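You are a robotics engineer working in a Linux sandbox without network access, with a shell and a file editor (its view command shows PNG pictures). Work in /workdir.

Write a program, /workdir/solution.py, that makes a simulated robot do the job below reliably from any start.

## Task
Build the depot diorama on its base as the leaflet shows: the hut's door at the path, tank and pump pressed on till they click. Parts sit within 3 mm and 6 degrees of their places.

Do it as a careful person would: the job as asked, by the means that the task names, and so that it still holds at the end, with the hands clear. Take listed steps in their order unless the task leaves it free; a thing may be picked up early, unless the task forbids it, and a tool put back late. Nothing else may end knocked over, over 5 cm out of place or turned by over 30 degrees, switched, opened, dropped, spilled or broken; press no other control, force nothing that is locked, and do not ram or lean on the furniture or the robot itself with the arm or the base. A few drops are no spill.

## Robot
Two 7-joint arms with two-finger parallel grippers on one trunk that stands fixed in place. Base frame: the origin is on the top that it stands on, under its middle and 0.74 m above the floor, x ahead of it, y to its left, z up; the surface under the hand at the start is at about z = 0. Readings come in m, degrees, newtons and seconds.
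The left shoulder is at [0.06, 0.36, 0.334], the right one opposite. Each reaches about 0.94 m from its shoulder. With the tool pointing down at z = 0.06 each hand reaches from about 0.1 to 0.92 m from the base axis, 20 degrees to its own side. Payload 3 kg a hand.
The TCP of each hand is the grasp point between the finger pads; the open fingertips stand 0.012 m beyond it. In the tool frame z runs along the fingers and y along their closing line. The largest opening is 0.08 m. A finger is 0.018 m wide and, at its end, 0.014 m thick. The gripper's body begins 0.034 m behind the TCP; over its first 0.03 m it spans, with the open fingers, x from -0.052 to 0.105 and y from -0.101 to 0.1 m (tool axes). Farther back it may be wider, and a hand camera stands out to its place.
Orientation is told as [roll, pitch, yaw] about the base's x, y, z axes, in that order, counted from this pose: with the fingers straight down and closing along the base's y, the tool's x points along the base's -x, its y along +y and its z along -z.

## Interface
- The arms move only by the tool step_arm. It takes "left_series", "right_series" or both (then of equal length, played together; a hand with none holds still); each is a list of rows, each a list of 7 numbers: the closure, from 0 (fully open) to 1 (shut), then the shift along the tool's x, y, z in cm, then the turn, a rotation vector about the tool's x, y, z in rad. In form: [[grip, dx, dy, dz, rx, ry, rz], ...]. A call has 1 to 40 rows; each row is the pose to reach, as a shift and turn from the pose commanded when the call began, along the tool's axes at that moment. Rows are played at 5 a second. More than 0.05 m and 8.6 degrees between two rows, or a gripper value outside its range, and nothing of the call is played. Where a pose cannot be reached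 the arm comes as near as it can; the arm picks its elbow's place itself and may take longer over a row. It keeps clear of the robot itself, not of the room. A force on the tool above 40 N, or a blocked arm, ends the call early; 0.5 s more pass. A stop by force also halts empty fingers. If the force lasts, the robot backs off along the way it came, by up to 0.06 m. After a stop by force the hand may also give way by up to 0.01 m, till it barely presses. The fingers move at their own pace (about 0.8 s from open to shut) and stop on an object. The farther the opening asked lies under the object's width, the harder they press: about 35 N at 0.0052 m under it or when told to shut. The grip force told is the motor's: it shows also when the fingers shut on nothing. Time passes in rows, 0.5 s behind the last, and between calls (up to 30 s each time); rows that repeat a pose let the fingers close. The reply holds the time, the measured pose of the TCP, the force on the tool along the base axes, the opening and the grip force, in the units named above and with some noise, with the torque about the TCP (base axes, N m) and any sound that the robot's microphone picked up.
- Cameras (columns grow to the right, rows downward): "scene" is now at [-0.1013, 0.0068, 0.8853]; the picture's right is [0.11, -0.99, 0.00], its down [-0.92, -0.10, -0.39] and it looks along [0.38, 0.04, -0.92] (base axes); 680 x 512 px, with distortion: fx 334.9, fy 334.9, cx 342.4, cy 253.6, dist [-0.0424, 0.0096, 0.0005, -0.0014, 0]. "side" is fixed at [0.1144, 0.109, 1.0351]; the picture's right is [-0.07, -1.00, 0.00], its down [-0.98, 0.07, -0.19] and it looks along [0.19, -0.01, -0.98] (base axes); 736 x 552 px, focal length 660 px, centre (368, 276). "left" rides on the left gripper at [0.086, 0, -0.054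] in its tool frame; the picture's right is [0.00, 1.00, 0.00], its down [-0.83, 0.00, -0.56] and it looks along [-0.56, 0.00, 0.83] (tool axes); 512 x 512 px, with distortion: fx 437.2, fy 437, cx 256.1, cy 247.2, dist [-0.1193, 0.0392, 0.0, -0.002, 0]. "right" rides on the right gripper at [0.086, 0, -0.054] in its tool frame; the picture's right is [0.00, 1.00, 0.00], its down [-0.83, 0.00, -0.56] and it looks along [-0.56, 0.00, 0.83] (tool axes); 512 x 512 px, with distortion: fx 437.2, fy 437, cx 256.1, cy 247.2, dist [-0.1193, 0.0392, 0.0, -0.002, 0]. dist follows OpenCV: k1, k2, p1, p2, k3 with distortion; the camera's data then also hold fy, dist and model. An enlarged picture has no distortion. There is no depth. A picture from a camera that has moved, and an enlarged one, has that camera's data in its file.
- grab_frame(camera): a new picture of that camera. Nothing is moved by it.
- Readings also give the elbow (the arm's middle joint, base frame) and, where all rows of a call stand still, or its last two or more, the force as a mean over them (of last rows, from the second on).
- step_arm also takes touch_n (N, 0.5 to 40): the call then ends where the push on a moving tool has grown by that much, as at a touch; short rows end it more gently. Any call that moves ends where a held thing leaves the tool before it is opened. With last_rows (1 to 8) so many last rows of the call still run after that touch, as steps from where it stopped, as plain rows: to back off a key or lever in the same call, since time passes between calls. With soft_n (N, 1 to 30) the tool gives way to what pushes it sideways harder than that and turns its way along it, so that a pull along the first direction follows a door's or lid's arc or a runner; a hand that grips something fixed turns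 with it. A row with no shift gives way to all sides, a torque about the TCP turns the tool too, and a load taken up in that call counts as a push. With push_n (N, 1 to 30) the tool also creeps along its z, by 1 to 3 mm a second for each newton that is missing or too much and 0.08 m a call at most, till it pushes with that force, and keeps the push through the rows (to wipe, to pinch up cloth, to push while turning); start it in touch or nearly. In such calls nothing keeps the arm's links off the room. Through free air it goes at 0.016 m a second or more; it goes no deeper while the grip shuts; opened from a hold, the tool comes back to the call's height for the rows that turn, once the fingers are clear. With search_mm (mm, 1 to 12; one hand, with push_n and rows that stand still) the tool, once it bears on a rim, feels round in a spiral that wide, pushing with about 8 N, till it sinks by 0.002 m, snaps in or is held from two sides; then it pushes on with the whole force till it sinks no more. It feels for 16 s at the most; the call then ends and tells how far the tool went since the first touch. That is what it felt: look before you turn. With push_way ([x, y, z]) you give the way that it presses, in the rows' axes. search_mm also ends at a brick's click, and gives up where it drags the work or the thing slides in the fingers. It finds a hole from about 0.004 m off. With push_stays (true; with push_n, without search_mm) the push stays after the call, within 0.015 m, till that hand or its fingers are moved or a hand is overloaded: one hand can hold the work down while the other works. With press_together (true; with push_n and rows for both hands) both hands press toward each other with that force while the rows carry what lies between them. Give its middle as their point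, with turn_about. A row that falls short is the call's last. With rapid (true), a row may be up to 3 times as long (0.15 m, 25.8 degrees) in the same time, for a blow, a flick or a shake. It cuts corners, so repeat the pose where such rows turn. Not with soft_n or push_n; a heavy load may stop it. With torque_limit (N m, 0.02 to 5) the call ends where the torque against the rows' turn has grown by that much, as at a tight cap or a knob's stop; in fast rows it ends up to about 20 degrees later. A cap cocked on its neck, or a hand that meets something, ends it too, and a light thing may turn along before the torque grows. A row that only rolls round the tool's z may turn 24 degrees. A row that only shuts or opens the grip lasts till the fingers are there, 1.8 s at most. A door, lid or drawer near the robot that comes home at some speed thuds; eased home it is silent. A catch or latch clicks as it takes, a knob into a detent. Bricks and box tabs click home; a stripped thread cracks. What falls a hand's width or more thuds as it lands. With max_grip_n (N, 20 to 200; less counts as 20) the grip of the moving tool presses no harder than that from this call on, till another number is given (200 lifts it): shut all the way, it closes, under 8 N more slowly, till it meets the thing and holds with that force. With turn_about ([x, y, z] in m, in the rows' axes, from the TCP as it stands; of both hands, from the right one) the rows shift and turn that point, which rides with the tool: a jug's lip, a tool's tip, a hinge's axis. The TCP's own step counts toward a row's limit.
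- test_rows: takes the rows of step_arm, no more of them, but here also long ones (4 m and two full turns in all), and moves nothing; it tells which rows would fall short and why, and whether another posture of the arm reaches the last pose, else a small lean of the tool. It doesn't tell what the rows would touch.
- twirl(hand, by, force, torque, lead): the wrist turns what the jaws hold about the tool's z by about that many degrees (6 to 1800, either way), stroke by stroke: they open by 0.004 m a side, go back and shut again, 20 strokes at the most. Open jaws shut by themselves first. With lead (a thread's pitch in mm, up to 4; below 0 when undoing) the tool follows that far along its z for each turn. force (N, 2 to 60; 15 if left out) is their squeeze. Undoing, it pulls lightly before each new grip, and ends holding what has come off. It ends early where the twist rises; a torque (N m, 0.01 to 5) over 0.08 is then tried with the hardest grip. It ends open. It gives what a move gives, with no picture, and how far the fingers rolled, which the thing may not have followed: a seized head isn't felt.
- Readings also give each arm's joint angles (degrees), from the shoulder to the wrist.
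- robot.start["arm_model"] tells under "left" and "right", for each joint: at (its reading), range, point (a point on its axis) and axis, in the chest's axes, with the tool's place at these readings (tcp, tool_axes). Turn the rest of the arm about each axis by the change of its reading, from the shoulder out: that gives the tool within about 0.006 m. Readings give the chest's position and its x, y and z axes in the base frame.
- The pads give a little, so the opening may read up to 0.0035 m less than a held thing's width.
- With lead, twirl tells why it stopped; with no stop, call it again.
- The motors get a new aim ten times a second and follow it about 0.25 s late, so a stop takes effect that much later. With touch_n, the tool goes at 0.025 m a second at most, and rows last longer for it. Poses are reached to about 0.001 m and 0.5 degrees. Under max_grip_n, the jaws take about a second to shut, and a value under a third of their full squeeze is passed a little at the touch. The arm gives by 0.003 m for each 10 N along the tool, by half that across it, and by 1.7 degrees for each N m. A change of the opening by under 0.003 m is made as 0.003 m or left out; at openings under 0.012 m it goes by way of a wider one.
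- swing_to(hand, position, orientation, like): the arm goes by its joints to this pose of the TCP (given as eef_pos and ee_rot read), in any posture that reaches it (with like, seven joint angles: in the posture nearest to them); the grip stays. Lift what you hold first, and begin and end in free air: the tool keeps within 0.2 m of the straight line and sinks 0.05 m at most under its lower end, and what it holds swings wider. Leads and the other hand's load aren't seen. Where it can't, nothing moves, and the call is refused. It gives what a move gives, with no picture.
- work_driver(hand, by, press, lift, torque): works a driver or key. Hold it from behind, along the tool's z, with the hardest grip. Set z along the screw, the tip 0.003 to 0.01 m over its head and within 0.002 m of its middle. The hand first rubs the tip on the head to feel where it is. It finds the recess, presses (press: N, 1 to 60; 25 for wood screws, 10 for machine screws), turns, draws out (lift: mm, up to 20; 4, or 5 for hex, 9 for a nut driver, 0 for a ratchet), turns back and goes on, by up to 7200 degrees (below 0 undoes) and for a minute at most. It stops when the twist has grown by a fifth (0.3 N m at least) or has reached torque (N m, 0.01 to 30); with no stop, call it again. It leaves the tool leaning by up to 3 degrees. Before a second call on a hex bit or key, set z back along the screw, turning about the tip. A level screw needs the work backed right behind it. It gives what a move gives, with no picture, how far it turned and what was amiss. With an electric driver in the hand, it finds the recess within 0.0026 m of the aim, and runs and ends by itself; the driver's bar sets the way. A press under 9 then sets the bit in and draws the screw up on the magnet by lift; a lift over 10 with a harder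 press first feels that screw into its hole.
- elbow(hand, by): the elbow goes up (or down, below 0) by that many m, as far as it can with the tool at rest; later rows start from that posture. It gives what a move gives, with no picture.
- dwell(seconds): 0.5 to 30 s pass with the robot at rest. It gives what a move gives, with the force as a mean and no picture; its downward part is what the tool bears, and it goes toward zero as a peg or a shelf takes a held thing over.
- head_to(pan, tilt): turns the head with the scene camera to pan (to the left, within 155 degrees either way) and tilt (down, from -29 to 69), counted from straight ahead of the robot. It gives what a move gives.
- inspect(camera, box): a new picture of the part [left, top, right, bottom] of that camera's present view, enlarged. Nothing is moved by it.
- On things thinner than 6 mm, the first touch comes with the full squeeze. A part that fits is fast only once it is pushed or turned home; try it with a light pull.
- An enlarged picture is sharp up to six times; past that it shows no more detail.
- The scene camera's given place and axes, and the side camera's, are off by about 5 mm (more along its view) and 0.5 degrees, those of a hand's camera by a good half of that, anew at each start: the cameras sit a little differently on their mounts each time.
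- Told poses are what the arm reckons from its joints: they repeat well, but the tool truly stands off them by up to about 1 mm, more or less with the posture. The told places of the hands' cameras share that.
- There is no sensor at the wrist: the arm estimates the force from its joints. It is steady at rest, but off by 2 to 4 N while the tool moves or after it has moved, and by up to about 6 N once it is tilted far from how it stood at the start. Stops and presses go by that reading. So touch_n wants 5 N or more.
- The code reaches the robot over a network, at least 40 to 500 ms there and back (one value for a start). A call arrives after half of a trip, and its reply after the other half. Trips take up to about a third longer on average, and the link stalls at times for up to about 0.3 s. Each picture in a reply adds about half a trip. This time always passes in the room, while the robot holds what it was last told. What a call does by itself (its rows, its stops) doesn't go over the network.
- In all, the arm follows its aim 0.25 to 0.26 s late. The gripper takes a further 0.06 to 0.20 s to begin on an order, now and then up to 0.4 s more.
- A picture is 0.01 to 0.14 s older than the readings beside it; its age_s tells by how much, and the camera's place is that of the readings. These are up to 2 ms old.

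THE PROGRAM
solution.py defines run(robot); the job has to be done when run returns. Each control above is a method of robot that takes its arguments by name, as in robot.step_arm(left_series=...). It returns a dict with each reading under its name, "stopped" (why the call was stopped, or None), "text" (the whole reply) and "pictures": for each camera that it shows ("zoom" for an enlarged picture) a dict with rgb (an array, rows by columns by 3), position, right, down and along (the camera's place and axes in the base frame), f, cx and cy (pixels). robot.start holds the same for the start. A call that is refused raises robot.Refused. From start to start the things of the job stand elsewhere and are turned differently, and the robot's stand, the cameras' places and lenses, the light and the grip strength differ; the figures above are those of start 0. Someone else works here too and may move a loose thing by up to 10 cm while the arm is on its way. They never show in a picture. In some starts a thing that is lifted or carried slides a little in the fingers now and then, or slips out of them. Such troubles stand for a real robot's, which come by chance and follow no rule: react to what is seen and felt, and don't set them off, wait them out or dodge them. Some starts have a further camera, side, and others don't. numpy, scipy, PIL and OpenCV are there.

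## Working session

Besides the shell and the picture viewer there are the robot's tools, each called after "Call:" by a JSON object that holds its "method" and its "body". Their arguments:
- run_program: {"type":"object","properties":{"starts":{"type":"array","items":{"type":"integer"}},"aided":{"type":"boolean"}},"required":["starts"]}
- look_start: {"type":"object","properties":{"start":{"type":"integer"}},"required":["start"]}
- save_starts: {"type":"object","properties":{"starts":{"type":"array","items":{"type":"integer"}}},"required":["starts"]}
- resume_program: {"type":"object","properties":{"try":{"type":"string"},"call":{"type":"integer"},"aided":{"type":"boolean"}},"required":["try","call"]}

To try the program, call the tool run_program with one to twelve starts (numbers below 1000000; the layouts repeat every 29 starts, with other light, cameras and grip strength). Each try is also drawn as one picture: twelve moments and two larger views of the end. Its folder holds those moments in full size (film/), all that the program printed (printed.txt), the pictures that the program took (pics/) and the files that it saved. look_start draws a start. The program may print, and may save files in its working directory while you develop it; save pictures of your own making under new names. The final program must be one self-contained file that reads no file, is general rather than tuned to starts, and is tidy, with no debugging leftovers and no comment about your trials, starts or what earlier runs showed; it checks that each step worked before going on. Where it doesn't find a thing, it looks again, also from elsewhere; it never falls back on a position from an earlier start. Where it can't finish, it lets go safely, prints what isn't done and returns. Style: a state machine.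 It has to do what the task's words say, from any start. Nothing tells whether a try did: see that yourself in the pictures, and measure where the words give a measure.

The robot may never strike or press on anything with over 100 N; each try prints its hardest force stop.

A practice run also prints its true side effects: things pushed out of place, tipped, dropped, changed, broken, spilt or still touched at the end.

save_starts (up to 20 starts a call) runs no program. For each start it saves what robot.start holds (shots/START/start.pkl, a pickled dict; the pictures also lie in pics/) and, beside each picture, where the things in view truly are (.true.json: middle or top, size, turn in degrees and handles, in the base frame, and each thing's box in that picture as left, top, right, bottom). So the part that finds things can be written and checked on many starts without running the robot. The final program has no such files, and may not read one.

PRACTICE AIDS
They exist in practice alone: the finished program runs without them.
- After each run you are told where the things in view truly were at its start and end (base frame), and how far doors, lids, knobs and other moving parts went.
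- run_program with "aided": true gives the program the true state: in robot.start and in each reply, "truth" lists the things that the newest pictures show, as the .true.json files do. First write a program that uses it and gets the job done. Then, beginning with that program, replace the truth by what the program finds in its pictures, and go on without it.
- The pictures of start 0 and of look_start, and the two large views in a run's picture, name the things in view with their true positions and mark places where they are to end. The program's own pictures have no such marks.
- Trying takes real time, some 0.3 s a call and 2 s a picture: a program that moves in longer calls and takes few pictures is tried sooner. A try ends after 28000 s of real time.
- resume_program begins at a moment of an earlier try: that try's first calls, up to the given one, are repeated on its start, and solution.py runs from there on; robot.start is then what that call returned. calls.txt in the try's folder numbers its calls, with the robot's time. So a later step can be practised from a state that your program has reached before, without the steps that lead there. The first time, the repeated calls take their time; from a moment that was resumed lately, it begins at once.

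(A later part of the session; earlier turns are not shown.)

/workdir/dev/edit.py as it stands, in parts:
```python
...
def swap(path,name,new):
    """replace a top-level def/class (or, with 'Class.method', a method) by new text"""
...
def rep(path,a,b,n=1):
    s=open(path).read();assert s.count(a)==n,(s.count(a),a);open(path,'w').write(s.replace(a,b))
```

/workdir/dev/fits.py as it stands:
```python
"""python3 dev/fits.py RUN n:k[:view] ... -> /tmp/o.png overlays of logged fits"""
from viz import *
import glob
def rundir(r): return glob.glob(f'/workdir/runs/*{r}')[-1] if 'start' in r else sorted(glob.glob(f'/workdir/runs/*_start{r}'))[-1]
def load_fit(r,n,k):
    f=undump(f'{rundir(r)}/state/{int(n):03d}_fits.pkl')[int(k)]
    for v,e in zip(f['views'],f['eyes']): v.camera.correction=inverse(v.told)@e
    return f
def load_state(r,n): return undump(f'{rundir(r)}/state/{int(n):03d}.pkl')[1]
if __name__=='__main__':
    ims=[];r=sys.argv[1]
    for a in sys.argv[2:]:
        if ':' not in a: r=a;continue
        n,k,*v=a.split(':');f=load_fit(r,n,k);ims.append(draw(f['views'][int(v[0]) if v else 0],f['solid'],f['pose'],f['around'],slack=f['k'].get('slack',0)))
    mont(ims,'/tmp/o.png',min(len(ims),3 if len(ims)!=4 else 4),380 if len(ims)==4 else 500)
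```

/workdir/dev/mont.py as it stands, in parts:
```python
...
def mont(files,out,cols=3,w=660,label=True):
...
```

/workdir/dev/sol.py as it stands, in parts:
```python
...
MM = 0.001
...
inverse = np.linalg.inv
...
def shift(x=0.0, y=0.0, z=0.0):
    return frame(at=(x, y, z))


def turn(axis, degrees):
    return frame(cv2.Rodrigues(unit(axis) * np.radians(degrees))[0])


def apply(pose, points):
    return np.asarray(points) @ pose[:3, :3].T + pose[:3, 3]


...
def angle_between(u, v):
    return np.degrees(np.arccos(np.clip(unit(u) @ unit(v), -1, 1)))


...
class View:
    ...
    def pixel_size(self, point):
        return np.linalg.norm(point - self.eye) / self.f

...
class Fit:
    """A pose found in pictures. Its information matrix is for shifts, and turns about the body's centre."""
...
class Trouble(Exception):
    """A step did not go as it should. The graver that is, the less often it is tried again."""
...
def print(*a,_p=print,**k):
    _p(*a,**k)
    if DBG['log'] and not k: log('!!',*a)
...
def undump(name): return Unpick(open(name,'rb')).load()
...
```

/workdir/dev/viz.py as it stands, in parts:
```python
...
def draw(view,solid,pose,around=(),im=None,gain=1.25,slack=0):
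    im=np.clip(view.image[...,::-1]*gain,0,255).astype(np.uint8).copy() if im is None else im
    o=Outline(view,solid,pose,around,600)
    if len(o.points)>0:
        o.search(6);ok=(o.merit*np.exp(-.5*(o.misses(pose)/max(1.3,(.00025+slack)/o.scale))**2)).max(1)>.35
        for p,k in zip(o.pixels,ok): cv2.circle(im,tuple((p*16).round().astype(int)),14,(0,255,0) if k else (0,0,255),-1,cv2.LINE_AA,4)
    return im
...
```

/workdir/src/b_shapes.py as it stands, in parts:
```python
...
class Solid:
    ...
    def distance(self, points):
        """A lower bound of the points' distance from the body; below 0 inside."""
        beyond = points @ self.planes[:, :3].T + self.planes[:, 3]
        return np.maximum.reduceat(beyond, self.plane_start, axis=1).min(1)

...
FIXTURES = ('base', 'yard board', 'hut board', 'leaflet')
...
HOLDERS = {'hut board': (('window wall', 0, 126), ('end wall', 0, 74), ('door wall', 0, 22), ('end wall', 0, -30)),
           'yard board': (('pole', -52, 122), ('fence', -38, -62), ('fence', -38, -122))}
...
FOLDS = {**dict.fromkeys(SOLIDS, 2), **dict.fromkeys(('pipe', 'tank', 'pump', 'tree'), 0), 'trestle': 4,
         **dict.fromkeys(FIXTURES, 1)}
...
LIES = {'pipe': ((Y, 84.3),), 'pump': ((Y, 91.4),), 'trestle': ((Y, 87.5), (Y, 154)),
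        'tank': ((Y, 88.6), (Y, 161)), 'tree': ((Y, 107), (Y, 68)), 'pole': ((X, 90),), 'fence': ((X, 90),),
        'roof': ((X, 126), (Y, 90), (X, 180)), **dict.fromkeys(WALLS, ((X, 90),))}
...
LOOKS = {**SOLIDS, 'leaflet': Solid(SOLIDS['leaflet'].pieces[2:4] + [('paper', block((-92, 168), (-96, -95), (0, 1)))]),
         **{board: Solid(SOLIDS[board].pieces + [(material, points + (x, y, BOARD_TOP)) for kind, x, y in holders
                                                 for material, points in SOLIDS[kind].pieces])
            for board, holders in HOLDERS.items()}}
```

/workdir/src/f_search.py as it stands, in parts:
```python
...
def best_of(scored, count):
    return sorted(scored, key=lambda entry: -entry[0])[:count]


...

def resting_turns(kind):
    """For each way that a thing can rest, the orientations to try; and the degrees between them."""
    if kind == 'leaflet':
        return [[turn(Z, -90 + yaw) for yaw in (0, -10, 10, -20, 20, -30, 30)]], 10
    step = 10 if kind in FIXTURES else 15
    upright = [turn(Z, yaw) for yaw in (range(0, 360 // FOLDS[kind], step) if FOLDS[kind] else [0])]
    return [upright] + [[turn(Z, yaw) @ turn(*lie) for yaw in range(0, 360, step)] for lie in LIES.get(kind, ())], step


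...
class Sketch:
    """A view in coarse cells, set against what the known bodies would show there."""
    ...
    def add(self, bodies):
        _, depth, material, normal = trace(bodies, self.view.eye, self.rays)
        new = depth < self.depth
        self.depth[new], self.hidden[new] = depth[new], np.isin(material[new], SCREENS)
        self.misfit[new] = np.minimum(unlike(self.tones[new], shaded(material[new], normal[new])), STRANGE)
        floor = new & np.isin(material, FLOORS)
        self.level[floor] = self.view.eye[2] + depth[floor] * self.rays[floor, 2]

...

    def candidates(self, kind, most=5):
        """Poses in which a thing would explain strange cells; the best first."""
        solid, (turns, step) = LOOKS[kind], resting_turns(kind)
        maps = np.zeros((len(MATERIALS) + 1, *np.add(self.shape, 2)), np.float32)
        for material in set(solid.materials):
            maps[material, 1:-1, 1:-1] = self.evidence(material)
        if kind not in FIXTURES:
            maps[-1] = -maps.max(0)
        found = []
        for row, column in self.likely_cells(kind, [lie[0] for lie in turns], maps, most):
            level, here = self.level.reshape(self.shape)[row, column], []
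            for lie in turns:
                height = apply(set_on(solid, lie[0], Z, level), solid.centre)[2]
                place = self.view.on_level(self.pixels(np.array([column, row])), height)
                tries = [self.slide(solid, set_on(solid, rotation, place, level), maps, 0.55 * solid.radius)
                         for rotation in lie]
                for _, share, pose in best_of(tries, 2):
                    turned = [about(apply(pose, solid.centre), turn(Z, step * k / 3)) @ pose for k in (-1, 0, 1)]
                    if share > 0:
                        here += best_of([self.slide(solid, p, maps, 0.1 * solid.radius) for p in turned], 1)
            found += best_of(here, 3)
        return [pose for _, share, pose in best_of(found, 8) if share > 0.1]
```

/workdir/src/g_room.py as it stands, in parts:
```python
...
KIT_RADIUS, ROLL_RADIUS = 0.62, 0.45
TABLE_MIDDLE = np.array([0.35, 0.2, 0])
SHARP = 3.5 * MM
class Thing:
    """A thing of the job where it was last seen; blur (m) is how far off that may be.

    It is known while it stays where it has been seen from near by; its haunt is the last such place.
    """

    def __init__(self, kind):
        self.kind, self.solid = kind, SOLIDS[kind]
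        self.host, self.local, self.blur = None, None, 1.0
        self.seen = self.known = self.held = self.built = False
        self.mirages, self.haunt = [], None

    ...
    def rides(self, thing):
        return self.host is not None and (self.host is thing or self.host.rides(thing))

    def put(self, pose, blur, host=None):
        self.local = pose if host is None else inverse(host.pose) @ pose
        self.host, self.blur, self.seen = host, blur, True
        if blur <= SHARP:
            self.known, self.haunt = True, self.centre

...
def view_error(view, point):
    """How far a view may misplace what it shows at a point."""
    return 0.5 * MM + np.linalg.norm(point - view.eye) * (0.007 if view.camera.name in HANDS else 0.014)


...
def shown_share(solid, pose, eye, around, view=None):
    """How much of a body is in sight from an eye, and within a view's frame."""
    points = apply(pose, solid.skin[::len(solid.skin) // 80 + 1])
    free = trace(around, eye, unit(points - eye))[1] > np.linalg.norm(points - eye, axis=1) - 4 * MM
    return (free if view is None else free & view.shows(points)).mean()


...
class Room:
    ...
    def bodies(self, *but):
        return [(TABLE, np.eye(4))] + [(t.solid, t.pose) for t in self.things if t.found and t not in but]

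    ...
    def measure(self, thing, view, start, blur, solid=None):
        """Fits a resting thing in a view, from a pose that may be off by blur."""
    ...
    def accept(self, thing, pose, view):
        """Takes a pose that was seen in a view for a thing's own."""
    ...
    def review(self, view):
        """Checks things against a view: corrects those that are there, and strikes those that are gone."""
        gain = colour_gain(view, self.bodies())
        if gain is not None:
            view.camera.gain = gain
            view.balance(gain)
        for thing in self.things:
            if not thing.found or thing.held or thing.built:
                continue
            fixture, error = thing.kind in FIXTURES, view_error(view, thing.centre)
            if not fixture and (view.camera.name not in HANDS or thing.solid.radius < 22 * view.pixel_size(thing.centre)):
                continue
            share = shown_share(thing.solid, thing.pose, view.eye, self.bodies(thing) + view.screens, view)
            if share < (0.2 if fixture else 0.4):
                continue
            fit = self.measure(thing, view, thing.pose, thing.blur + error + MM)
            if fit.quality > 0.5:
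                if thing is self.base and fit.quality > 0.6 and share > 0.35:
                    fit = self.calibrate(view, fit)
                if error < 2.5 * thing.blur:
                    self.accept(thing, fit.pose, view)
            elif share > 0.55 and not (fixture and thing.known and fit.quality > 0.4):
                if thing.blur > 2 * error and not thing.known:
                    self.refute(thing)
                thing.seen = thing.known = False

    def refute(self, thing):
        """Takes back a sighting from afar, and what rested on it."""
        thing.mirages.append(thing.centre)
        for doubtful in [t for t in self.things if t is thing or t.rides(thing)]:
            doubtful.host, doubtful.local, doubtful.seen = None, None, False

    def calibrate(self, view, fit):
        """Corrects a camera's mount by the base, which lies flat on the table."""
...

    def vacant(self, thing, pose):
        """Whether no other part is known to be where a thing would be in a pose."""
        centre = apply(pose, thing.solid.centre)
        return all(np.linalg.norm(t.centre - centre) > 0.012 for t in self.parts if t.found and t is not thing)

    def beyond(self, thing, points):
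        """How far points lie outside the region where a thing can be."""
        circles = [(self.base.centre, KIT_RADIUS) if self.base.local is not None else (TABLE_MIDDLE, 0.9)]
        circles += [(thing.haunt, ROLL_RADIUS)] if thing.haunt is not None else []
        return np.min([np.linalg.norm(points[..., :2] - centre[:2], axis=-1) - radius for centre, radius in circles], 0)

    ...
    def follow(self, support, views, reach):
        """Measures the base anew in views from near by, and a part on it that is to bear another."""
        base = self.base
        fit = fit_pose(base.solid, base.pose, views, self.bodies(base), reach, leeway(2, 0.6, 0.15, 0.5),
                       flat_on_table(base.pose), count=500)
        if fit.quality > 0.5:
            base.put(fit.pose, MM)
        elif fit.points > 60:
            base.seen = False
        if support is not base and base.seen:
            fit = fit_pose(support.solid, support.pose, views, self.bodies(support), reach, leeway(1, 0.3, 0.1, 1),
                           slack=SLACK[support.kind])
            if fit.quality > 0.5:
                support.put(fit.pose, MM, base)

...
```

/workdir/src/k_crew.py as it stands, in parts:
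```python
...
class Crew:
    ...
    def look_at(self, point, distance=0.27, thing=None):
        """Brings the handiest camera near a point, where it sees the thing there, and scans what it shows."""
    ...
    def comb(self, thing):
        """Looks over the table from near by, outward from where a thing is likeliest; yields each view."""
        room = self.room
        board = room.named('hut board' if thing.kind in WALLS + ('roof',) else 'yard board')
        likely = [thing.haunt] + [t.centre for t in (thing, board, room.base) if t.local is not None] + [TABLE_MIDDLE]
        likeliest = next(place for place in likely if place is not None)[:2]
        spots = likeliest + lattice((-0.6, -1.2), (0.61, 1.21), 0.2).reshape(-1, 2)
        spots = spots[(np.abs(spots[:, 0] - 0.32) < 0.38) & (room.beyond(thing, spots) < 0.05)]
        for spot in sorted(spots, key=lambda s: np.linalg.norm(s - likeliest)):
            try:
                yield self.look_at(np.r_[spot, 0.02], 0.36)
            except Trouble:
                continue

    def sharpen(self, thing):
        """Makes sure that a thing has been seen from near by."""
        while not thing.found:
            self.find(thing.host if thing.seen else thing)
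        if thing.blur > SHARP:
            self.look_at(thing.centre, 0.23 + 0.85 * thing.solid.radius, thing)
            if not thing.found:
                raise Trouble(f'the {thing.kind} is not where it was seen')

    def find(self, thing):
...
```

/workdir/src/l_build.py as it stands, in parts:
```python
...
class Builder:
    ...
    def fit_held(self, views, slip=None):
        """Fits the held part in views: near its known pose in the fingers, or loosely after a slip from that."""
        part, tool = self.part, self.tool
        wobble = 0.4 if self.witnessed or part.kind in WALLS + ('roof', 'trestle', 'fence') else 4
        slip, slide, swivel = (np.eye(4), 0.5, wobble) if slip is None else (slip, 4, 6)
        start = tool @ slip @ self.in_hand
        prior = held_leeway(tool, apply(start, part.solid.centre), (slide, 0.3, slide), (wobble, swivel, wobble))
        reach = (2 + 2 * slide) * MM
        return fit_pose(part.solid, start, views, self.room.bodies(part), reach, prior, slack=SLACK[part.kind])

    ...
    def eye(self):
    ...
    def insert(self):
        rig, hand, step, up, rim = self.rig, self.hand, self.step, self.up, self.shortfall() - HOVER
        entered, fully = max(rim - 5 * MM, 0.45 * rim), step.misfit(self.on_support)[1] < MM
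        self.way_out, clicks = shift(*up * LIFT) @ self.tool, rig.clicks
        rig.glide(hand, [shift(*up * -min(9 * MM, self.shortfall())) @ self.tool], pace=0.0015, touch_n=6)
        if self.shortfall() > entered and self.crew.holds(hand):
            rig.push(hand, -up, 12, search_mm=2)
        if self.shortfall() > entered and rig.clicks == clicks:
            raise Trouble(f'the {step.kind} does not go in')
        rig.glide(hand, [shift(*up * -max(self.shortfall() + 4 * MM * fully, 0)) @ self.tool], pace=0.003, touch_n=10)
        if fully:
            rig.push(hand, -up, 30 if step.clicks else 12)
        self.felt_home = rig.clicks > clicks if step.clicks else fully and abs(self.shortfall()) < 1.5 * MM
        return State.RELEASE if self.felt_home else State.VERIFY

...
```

```bash
cd /workdir; grep -n "def distance" -A6 src/b_shapes.py; cat > dev/tmp0.py <<'EOF'
from edit import *
L='/workdir/src/l_build.py';P='/workdir/src/i_plan.py';K='/workdir/src/k_crew.py';G='/workdir/src/g_room.py';F='/workdir/src/f_search.py'
# ---- search
swap(F,'resting_turns','''
def resting_turns(kind, leaning):
    """For each way that a thing can rest, or else lean, the orientations to try; and the degrees between them."""
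    if kind == 'leaflet':
        return [[turn(Z, -90 + yaw) for yaw in (0, -10, 10, -20, 20, -30, 30)]], 10
    step, folds = 10 if kind in FIXTURES else 15, FOLDS[kind] or 360
    lies = [turn(*lie) for lie in LIES.get(kind, ())]
    if leaning:
        lies = [turn(X, tilt) @ turn(Z, roll) for tilt in np.linspace(0, 180, 9 if FOLDS[kind] else 13)[1:]
                for roll in np.arange(0, 360 / folds, 22.5 / max(np.sin(np.radians(tilt)), 0.1))]
    upright = [turn(Z, yaw) for yaw in range(0, 360 // folds, step)]
    return [upright] + [[turn(Z, yaw) @ lie for yaw in range(0, 360, step)] for lie in lies], step
''')
rep(F,"def candidates(self, kind, most=5):","def candidates(self, kind, leaning):")
rep(F,"LOOKS[kind], resting_turns(kind)","LOOKS[kind], resting_turns(kind, leaning)")
rep(F,"for lie in turns], maps, most):","for lie in turns], maps, 3 if leaning else 5):")
rep(F,"found += best_of(here, 3)","found += best_of(here, 5 if leaning else 3)")
# ---- room
rep(G,"its haunt is the last such place.","its haunt is the last such pose.")
rep(G,"self.known, self.haunt = True, self.centre","self.known, self.haunt = True, pose")
rep(G,"[(thing.haunt, ROLL_RADIUS)]","[(thing.haunt[:3, 3], ROLL_RADIUS)]")
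rep(G,"elif share > 0.55 and not (fixture and thing.known and fit.quality > 0.4):",
      "elif share > 0.55 and not (thing.known and fit.quality > (0.2 if error > SHARP else 0.4)):")
swap(G,'Room.refute','''
    def refute(self, thing):
        """Takes back a sighting from afar, and what was inferred from it."""
        thing.mirages.append(thing.centre)
        for doubtful in [t for t in self.things if t is thing or (t.rides(thing) and thing.haunt is None)]:
            doubtful.host, doubtful.local, doubtful.seen = None, doubtful.haunt, False
''')
swap(G,'Room.vacant','''
    def vacant(self, thing, pose):
        """Whether no other thing is known to be where a part would be in a pose."""
        centre, skin = apply(pose, thing.solid.centre), apply(pose, thing.solid.skin[::len(thing.solid.skin) // 80 + 1])
        others = [t for t in self.things if t.found and t is not thing and thing.kind not in FIXTURES]
        return not any((t.kind not in FIXTURES and np.linalg.norm(t.centre - centre) < 0.012)
                       or (t.solid.distance(apply(inverse(t.pose), skin)) < -3 * MM).mean() > 0.15 for t in others)
''')
swap(G,'Room.search','''
    def search(self, view, things, leaning=False):
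        """Looks for missing things in a view, as they rest on a floor or else as they lean on something."""
        sketch = Sketch(view, self.bodies(), 2.5 * MM) if things else None
        for thing in things:
            fixture, best = thing.kind in FIXTURES, Fit(None)
            solid = LOOKS[thing.kind] if thing.kind in HOLDERS and thing.local is None else None
            for pose in [] if thing.seen else sketch.candidates(thing.kind, leaning):
                centre = apply(pose, thing.solid.centre)
                refuted = view_error(view, centre) > SHARP and any(np.linalg.norm(centre - m) < 0.03 for m in thing.mirages)
                tiny = thing.solid.radius < 19 * view.pixel_size(centre)
                if refuted or tiny or best.quality > 0.85 or self.beyond(thing, centre) > 0:
                    continue
                fit = self.measure(thing, view, pose, 4 * MM + 0.03 * thing.solid.radius, solid)
                if leaning and fit.quality > 0.25:
                    fit = self.measure(thing, view, fit.pose, 3 * MM)
                if fit.quality > best.quality and self.vacant(thing, fit.pose):
                    screens = view.screens + ([] if fixture else self.bodies())
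                    best = fit if shown_share(thing.solid, fit.pose, view.eye, screens, view) > 0.3 else best
            if best.quality > (0.56 if fixture or thing.kind == 'tank' else 0.64):
                self.accept(thing, best.pose, view)
                sketch.add([(t.solid, t.pose) for t in self.things if thing in (t, t.host)])
''')
rep(G,"        elif fit.points > 60:\n","        elif fit.quality < 0.25 and fit.points > 60:\n")
rep(K,"""        likely = [thing.haunt] + [t.centre for t in (thing, board, room.base) if t.local is not None] + [TABLE_MIDDLE]
        likeliest = next(place for place in likely if place is not None)[:2]
""","""        likeliest = next((t.centre for t in (thing, board, room.base) if t.local is not None), TABLE_MIDDLE)[:2]
""")
rep(K,"""        for spot in sorted(spots, key=lambda s: np.linalg.norm(s - likeliest)):
            try:
                yield self.look_at(np.r_[spot, 0.02], 0.36)
            except Trouble:
                continue
""","""        for spot in sorted(spots, key=lambda s: np.linalg.norm(s - likeliest)):
            try:
                view = self.look_at(np.r_[spot, 0.02], 0.36)
            except Trouble:
                continue
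            if thing.kind not in FIXTURES and np.linalg.norm(spot - likeliest) < 0.3:
                room.search(view, [thing], leaning=True)
            yield view
""")
rep(K,"""            self.look_at(thing.centre, 0.23 + 0.85 * thing.solid.radius, thing)
            if not thing.found:
                raise Trouble(f'the {thing.kind} is not where it was seen')
""","""            sighted = thing.local
            self.look_at(thing.centre, 0.23 + 0.85 * thing.solid.radius, thing)
            if thing.local is sighted and thing.seen and not thing.known:
                self.room.refute(thing)
            if not thing.found:
                raise Trouble(f'the {thing.kind} is not where it was seen', gravity=0.5)
""")
# ---- builder
rep(L,"(np.eye(4), 0.5, wobble) if slip is None","(np.eye(4), 0.15 if self.witnessed else 0.5, wobble) if slip is None")
rep(L,"search_mm=2)","search_mm=2 if self.troubles < 1.5 else 4)")
EOF
python3 dev/tmp0.py; python3 dev/build.py; cat > dev/t_lean.py <<'EOF'
"""python3 t_lean.py START:n : searches the lost part in the views saved by the dropper"""
from fits import *
ims=[]
for a in sys.argv[1:]:
    s,n=a.split(':')
    for f in sorted(glob.glob(f'{rundir(s)}/state/{int(n):03d}_view*.pkl')):
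        b=load_state(s,n);v=undump(f);room=b.room;part=b.wanted
        for t in room.things:
            if t.haunt is not None and t.haunt.shape==(3,): t.haunt=shift(*t.haunt)
        room.review(v);fits=[];m=room.measure
        room.measure=lambda *a,**k:(fits.append(m(*a,**k)),fits[-1])[1]
        t0=time.time();room.search(v,[part],True);best=max(fits,key=lambda f:f.quality,default=None)
        print(a,f[-8:-4],part.seen,f'{time.time()-t0:.0f}s',best and (round(best.quality,2),apply(best.pose,part.solid.centre).round(3),round(angle_between(best.pose[:3,2],Z))))
        if best and best.quality>.3: ims.append(draw(v,part.solid,best.pose,room.bodies(part)))
mont(ims[:8],'/tmp/o.png',4,330)
EOF
cd dev; rm -f /tmp/o.png; python3 t_lean.py 9:307 15:146
```

```text
114:    def distance(self, points):
115-        """A lower bound of the points' distance from the body; below 0 inside."""
116-        beyond = points @ self.planes[:, :3].T + self.planes[:, 3]
117-        return np.maximum.reduceat(beyond, self.plane_start, axis=1).min(1)
118-
119-    @property
120-    def skin(self):
9:307 w700 True 6s (np.float64(0.65), array([ 0.38, -0.06,  0.04]), 115)
9:307 w708 False 5s (np.float64(0.89), array([0.48, 0.14, 0.06]), 132)
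9:307 w709 True 5s (np.float64(0.75), array([ 0.25, -0.2 ,  0.08]), 158)
9:307 w712 False 6s (np.float64(0.62), array([0.41, 0.17, 0.09]), 157)
9:307 w714 False 6s (np.float64(0.65), array([0.43, 0.21, 0.06]), 124)
9:307 w716 False 5s None
9:307 w718 False 6s (np.float64(0.65), array([ 0.37, -0.08,  0.04]), 108)
15:146 w357 False 4s (np.float64(0.47), array([ 0.4 , -0.03,  0.03]), 8)
15:146 w365 False 3s None
15:146 w366 False 3s None
15:146 w369 False 3s None
15:146 w371 False 4s (np.float64(0.41), array([ 0.39, -0.04,  0.03]), 11)
15:146 w374 False 3s None
15:146 w376 False 4s (np.float64(0.54), array([ 0.4 , -0.04,  0.03]), 33)
```

View /tmp/o.png

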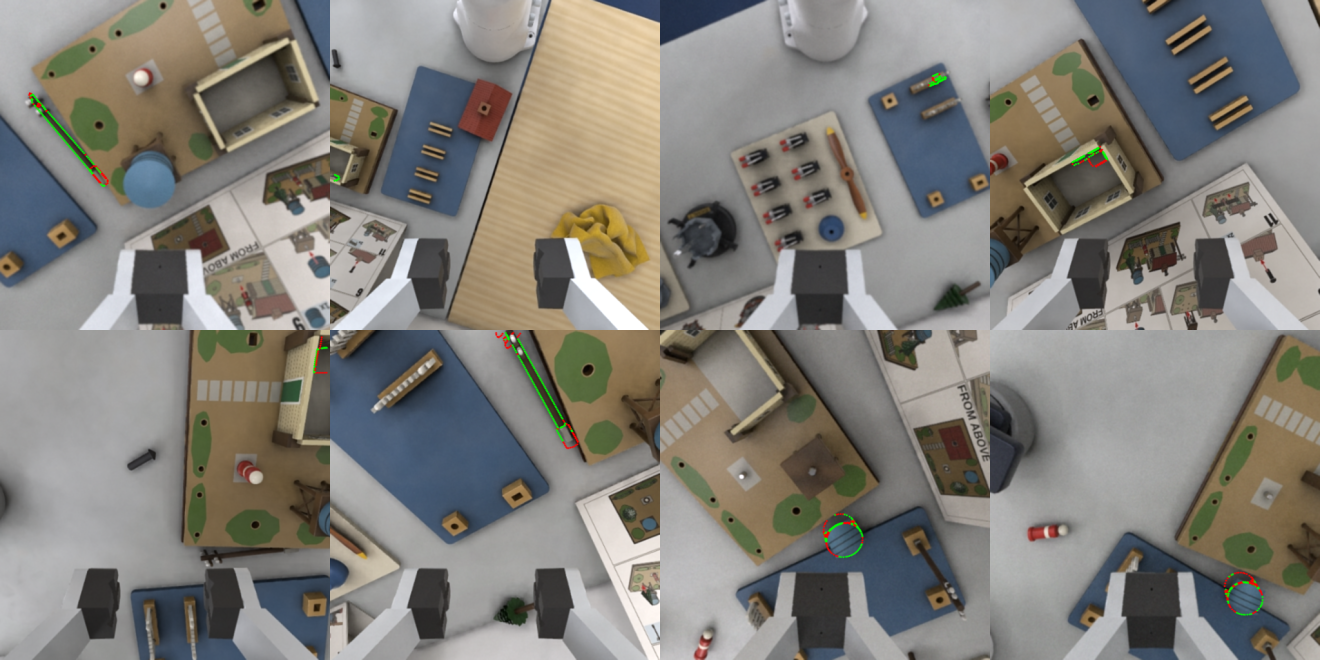

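```bash
cd /workdir; ls; wc -l src/*.py; ls dev; ls runs 2>/dev/null | tail
```

```text
bak
dev
pics
runs
shots
solution.py
src
start0
    88 src/a_head.py
   329 src/b_shapes.py
   234 src/c_vision.py
   175 src/d_arm.py
   131 src/e_rig.py
   186 src/f_search.py
   292 src/g_room.py
   184 src/h_space.py
   374 src/i_plan.py
    78 src/j_steps.py
   223 src/k_crew.py
   420 src/l_build.py
  2714 total
W0.pkl
__pycache__
ba.pkl
ba.py
build.py
debug.py
det.pkl
dropper.py
drops.py
edit.py
f.sh
fits.py
greens.py
lg.py
lint.py
meas.py
meas2.py
mont.py
mosaic.npy
mosaic.py
old.py
ortho.py
sh.sh
side.py
sol.py
survey.py
t_alb.py
t_close.py
t_col.py
t_det.py
t_fing.py
t_fit.py
t_hold.py
t_hold2.py
t_kin.py
t_lean.py
t_one.py
t_probe.py
t_q.py
t_slide.py
t_survey.py
tmp.py
tmp0.py
tmp1.py
truth0.pkl
viz.py
why.py
why2.py
why3.py
worlds.py
x_fine.py
x_margin.py
x_show.py
x_survey.py
xlib.py
020_start11
020_start12
020_start13
020_start2
020_start4
020_start6
021_start10
021_start15
021_start8
021_start9
```

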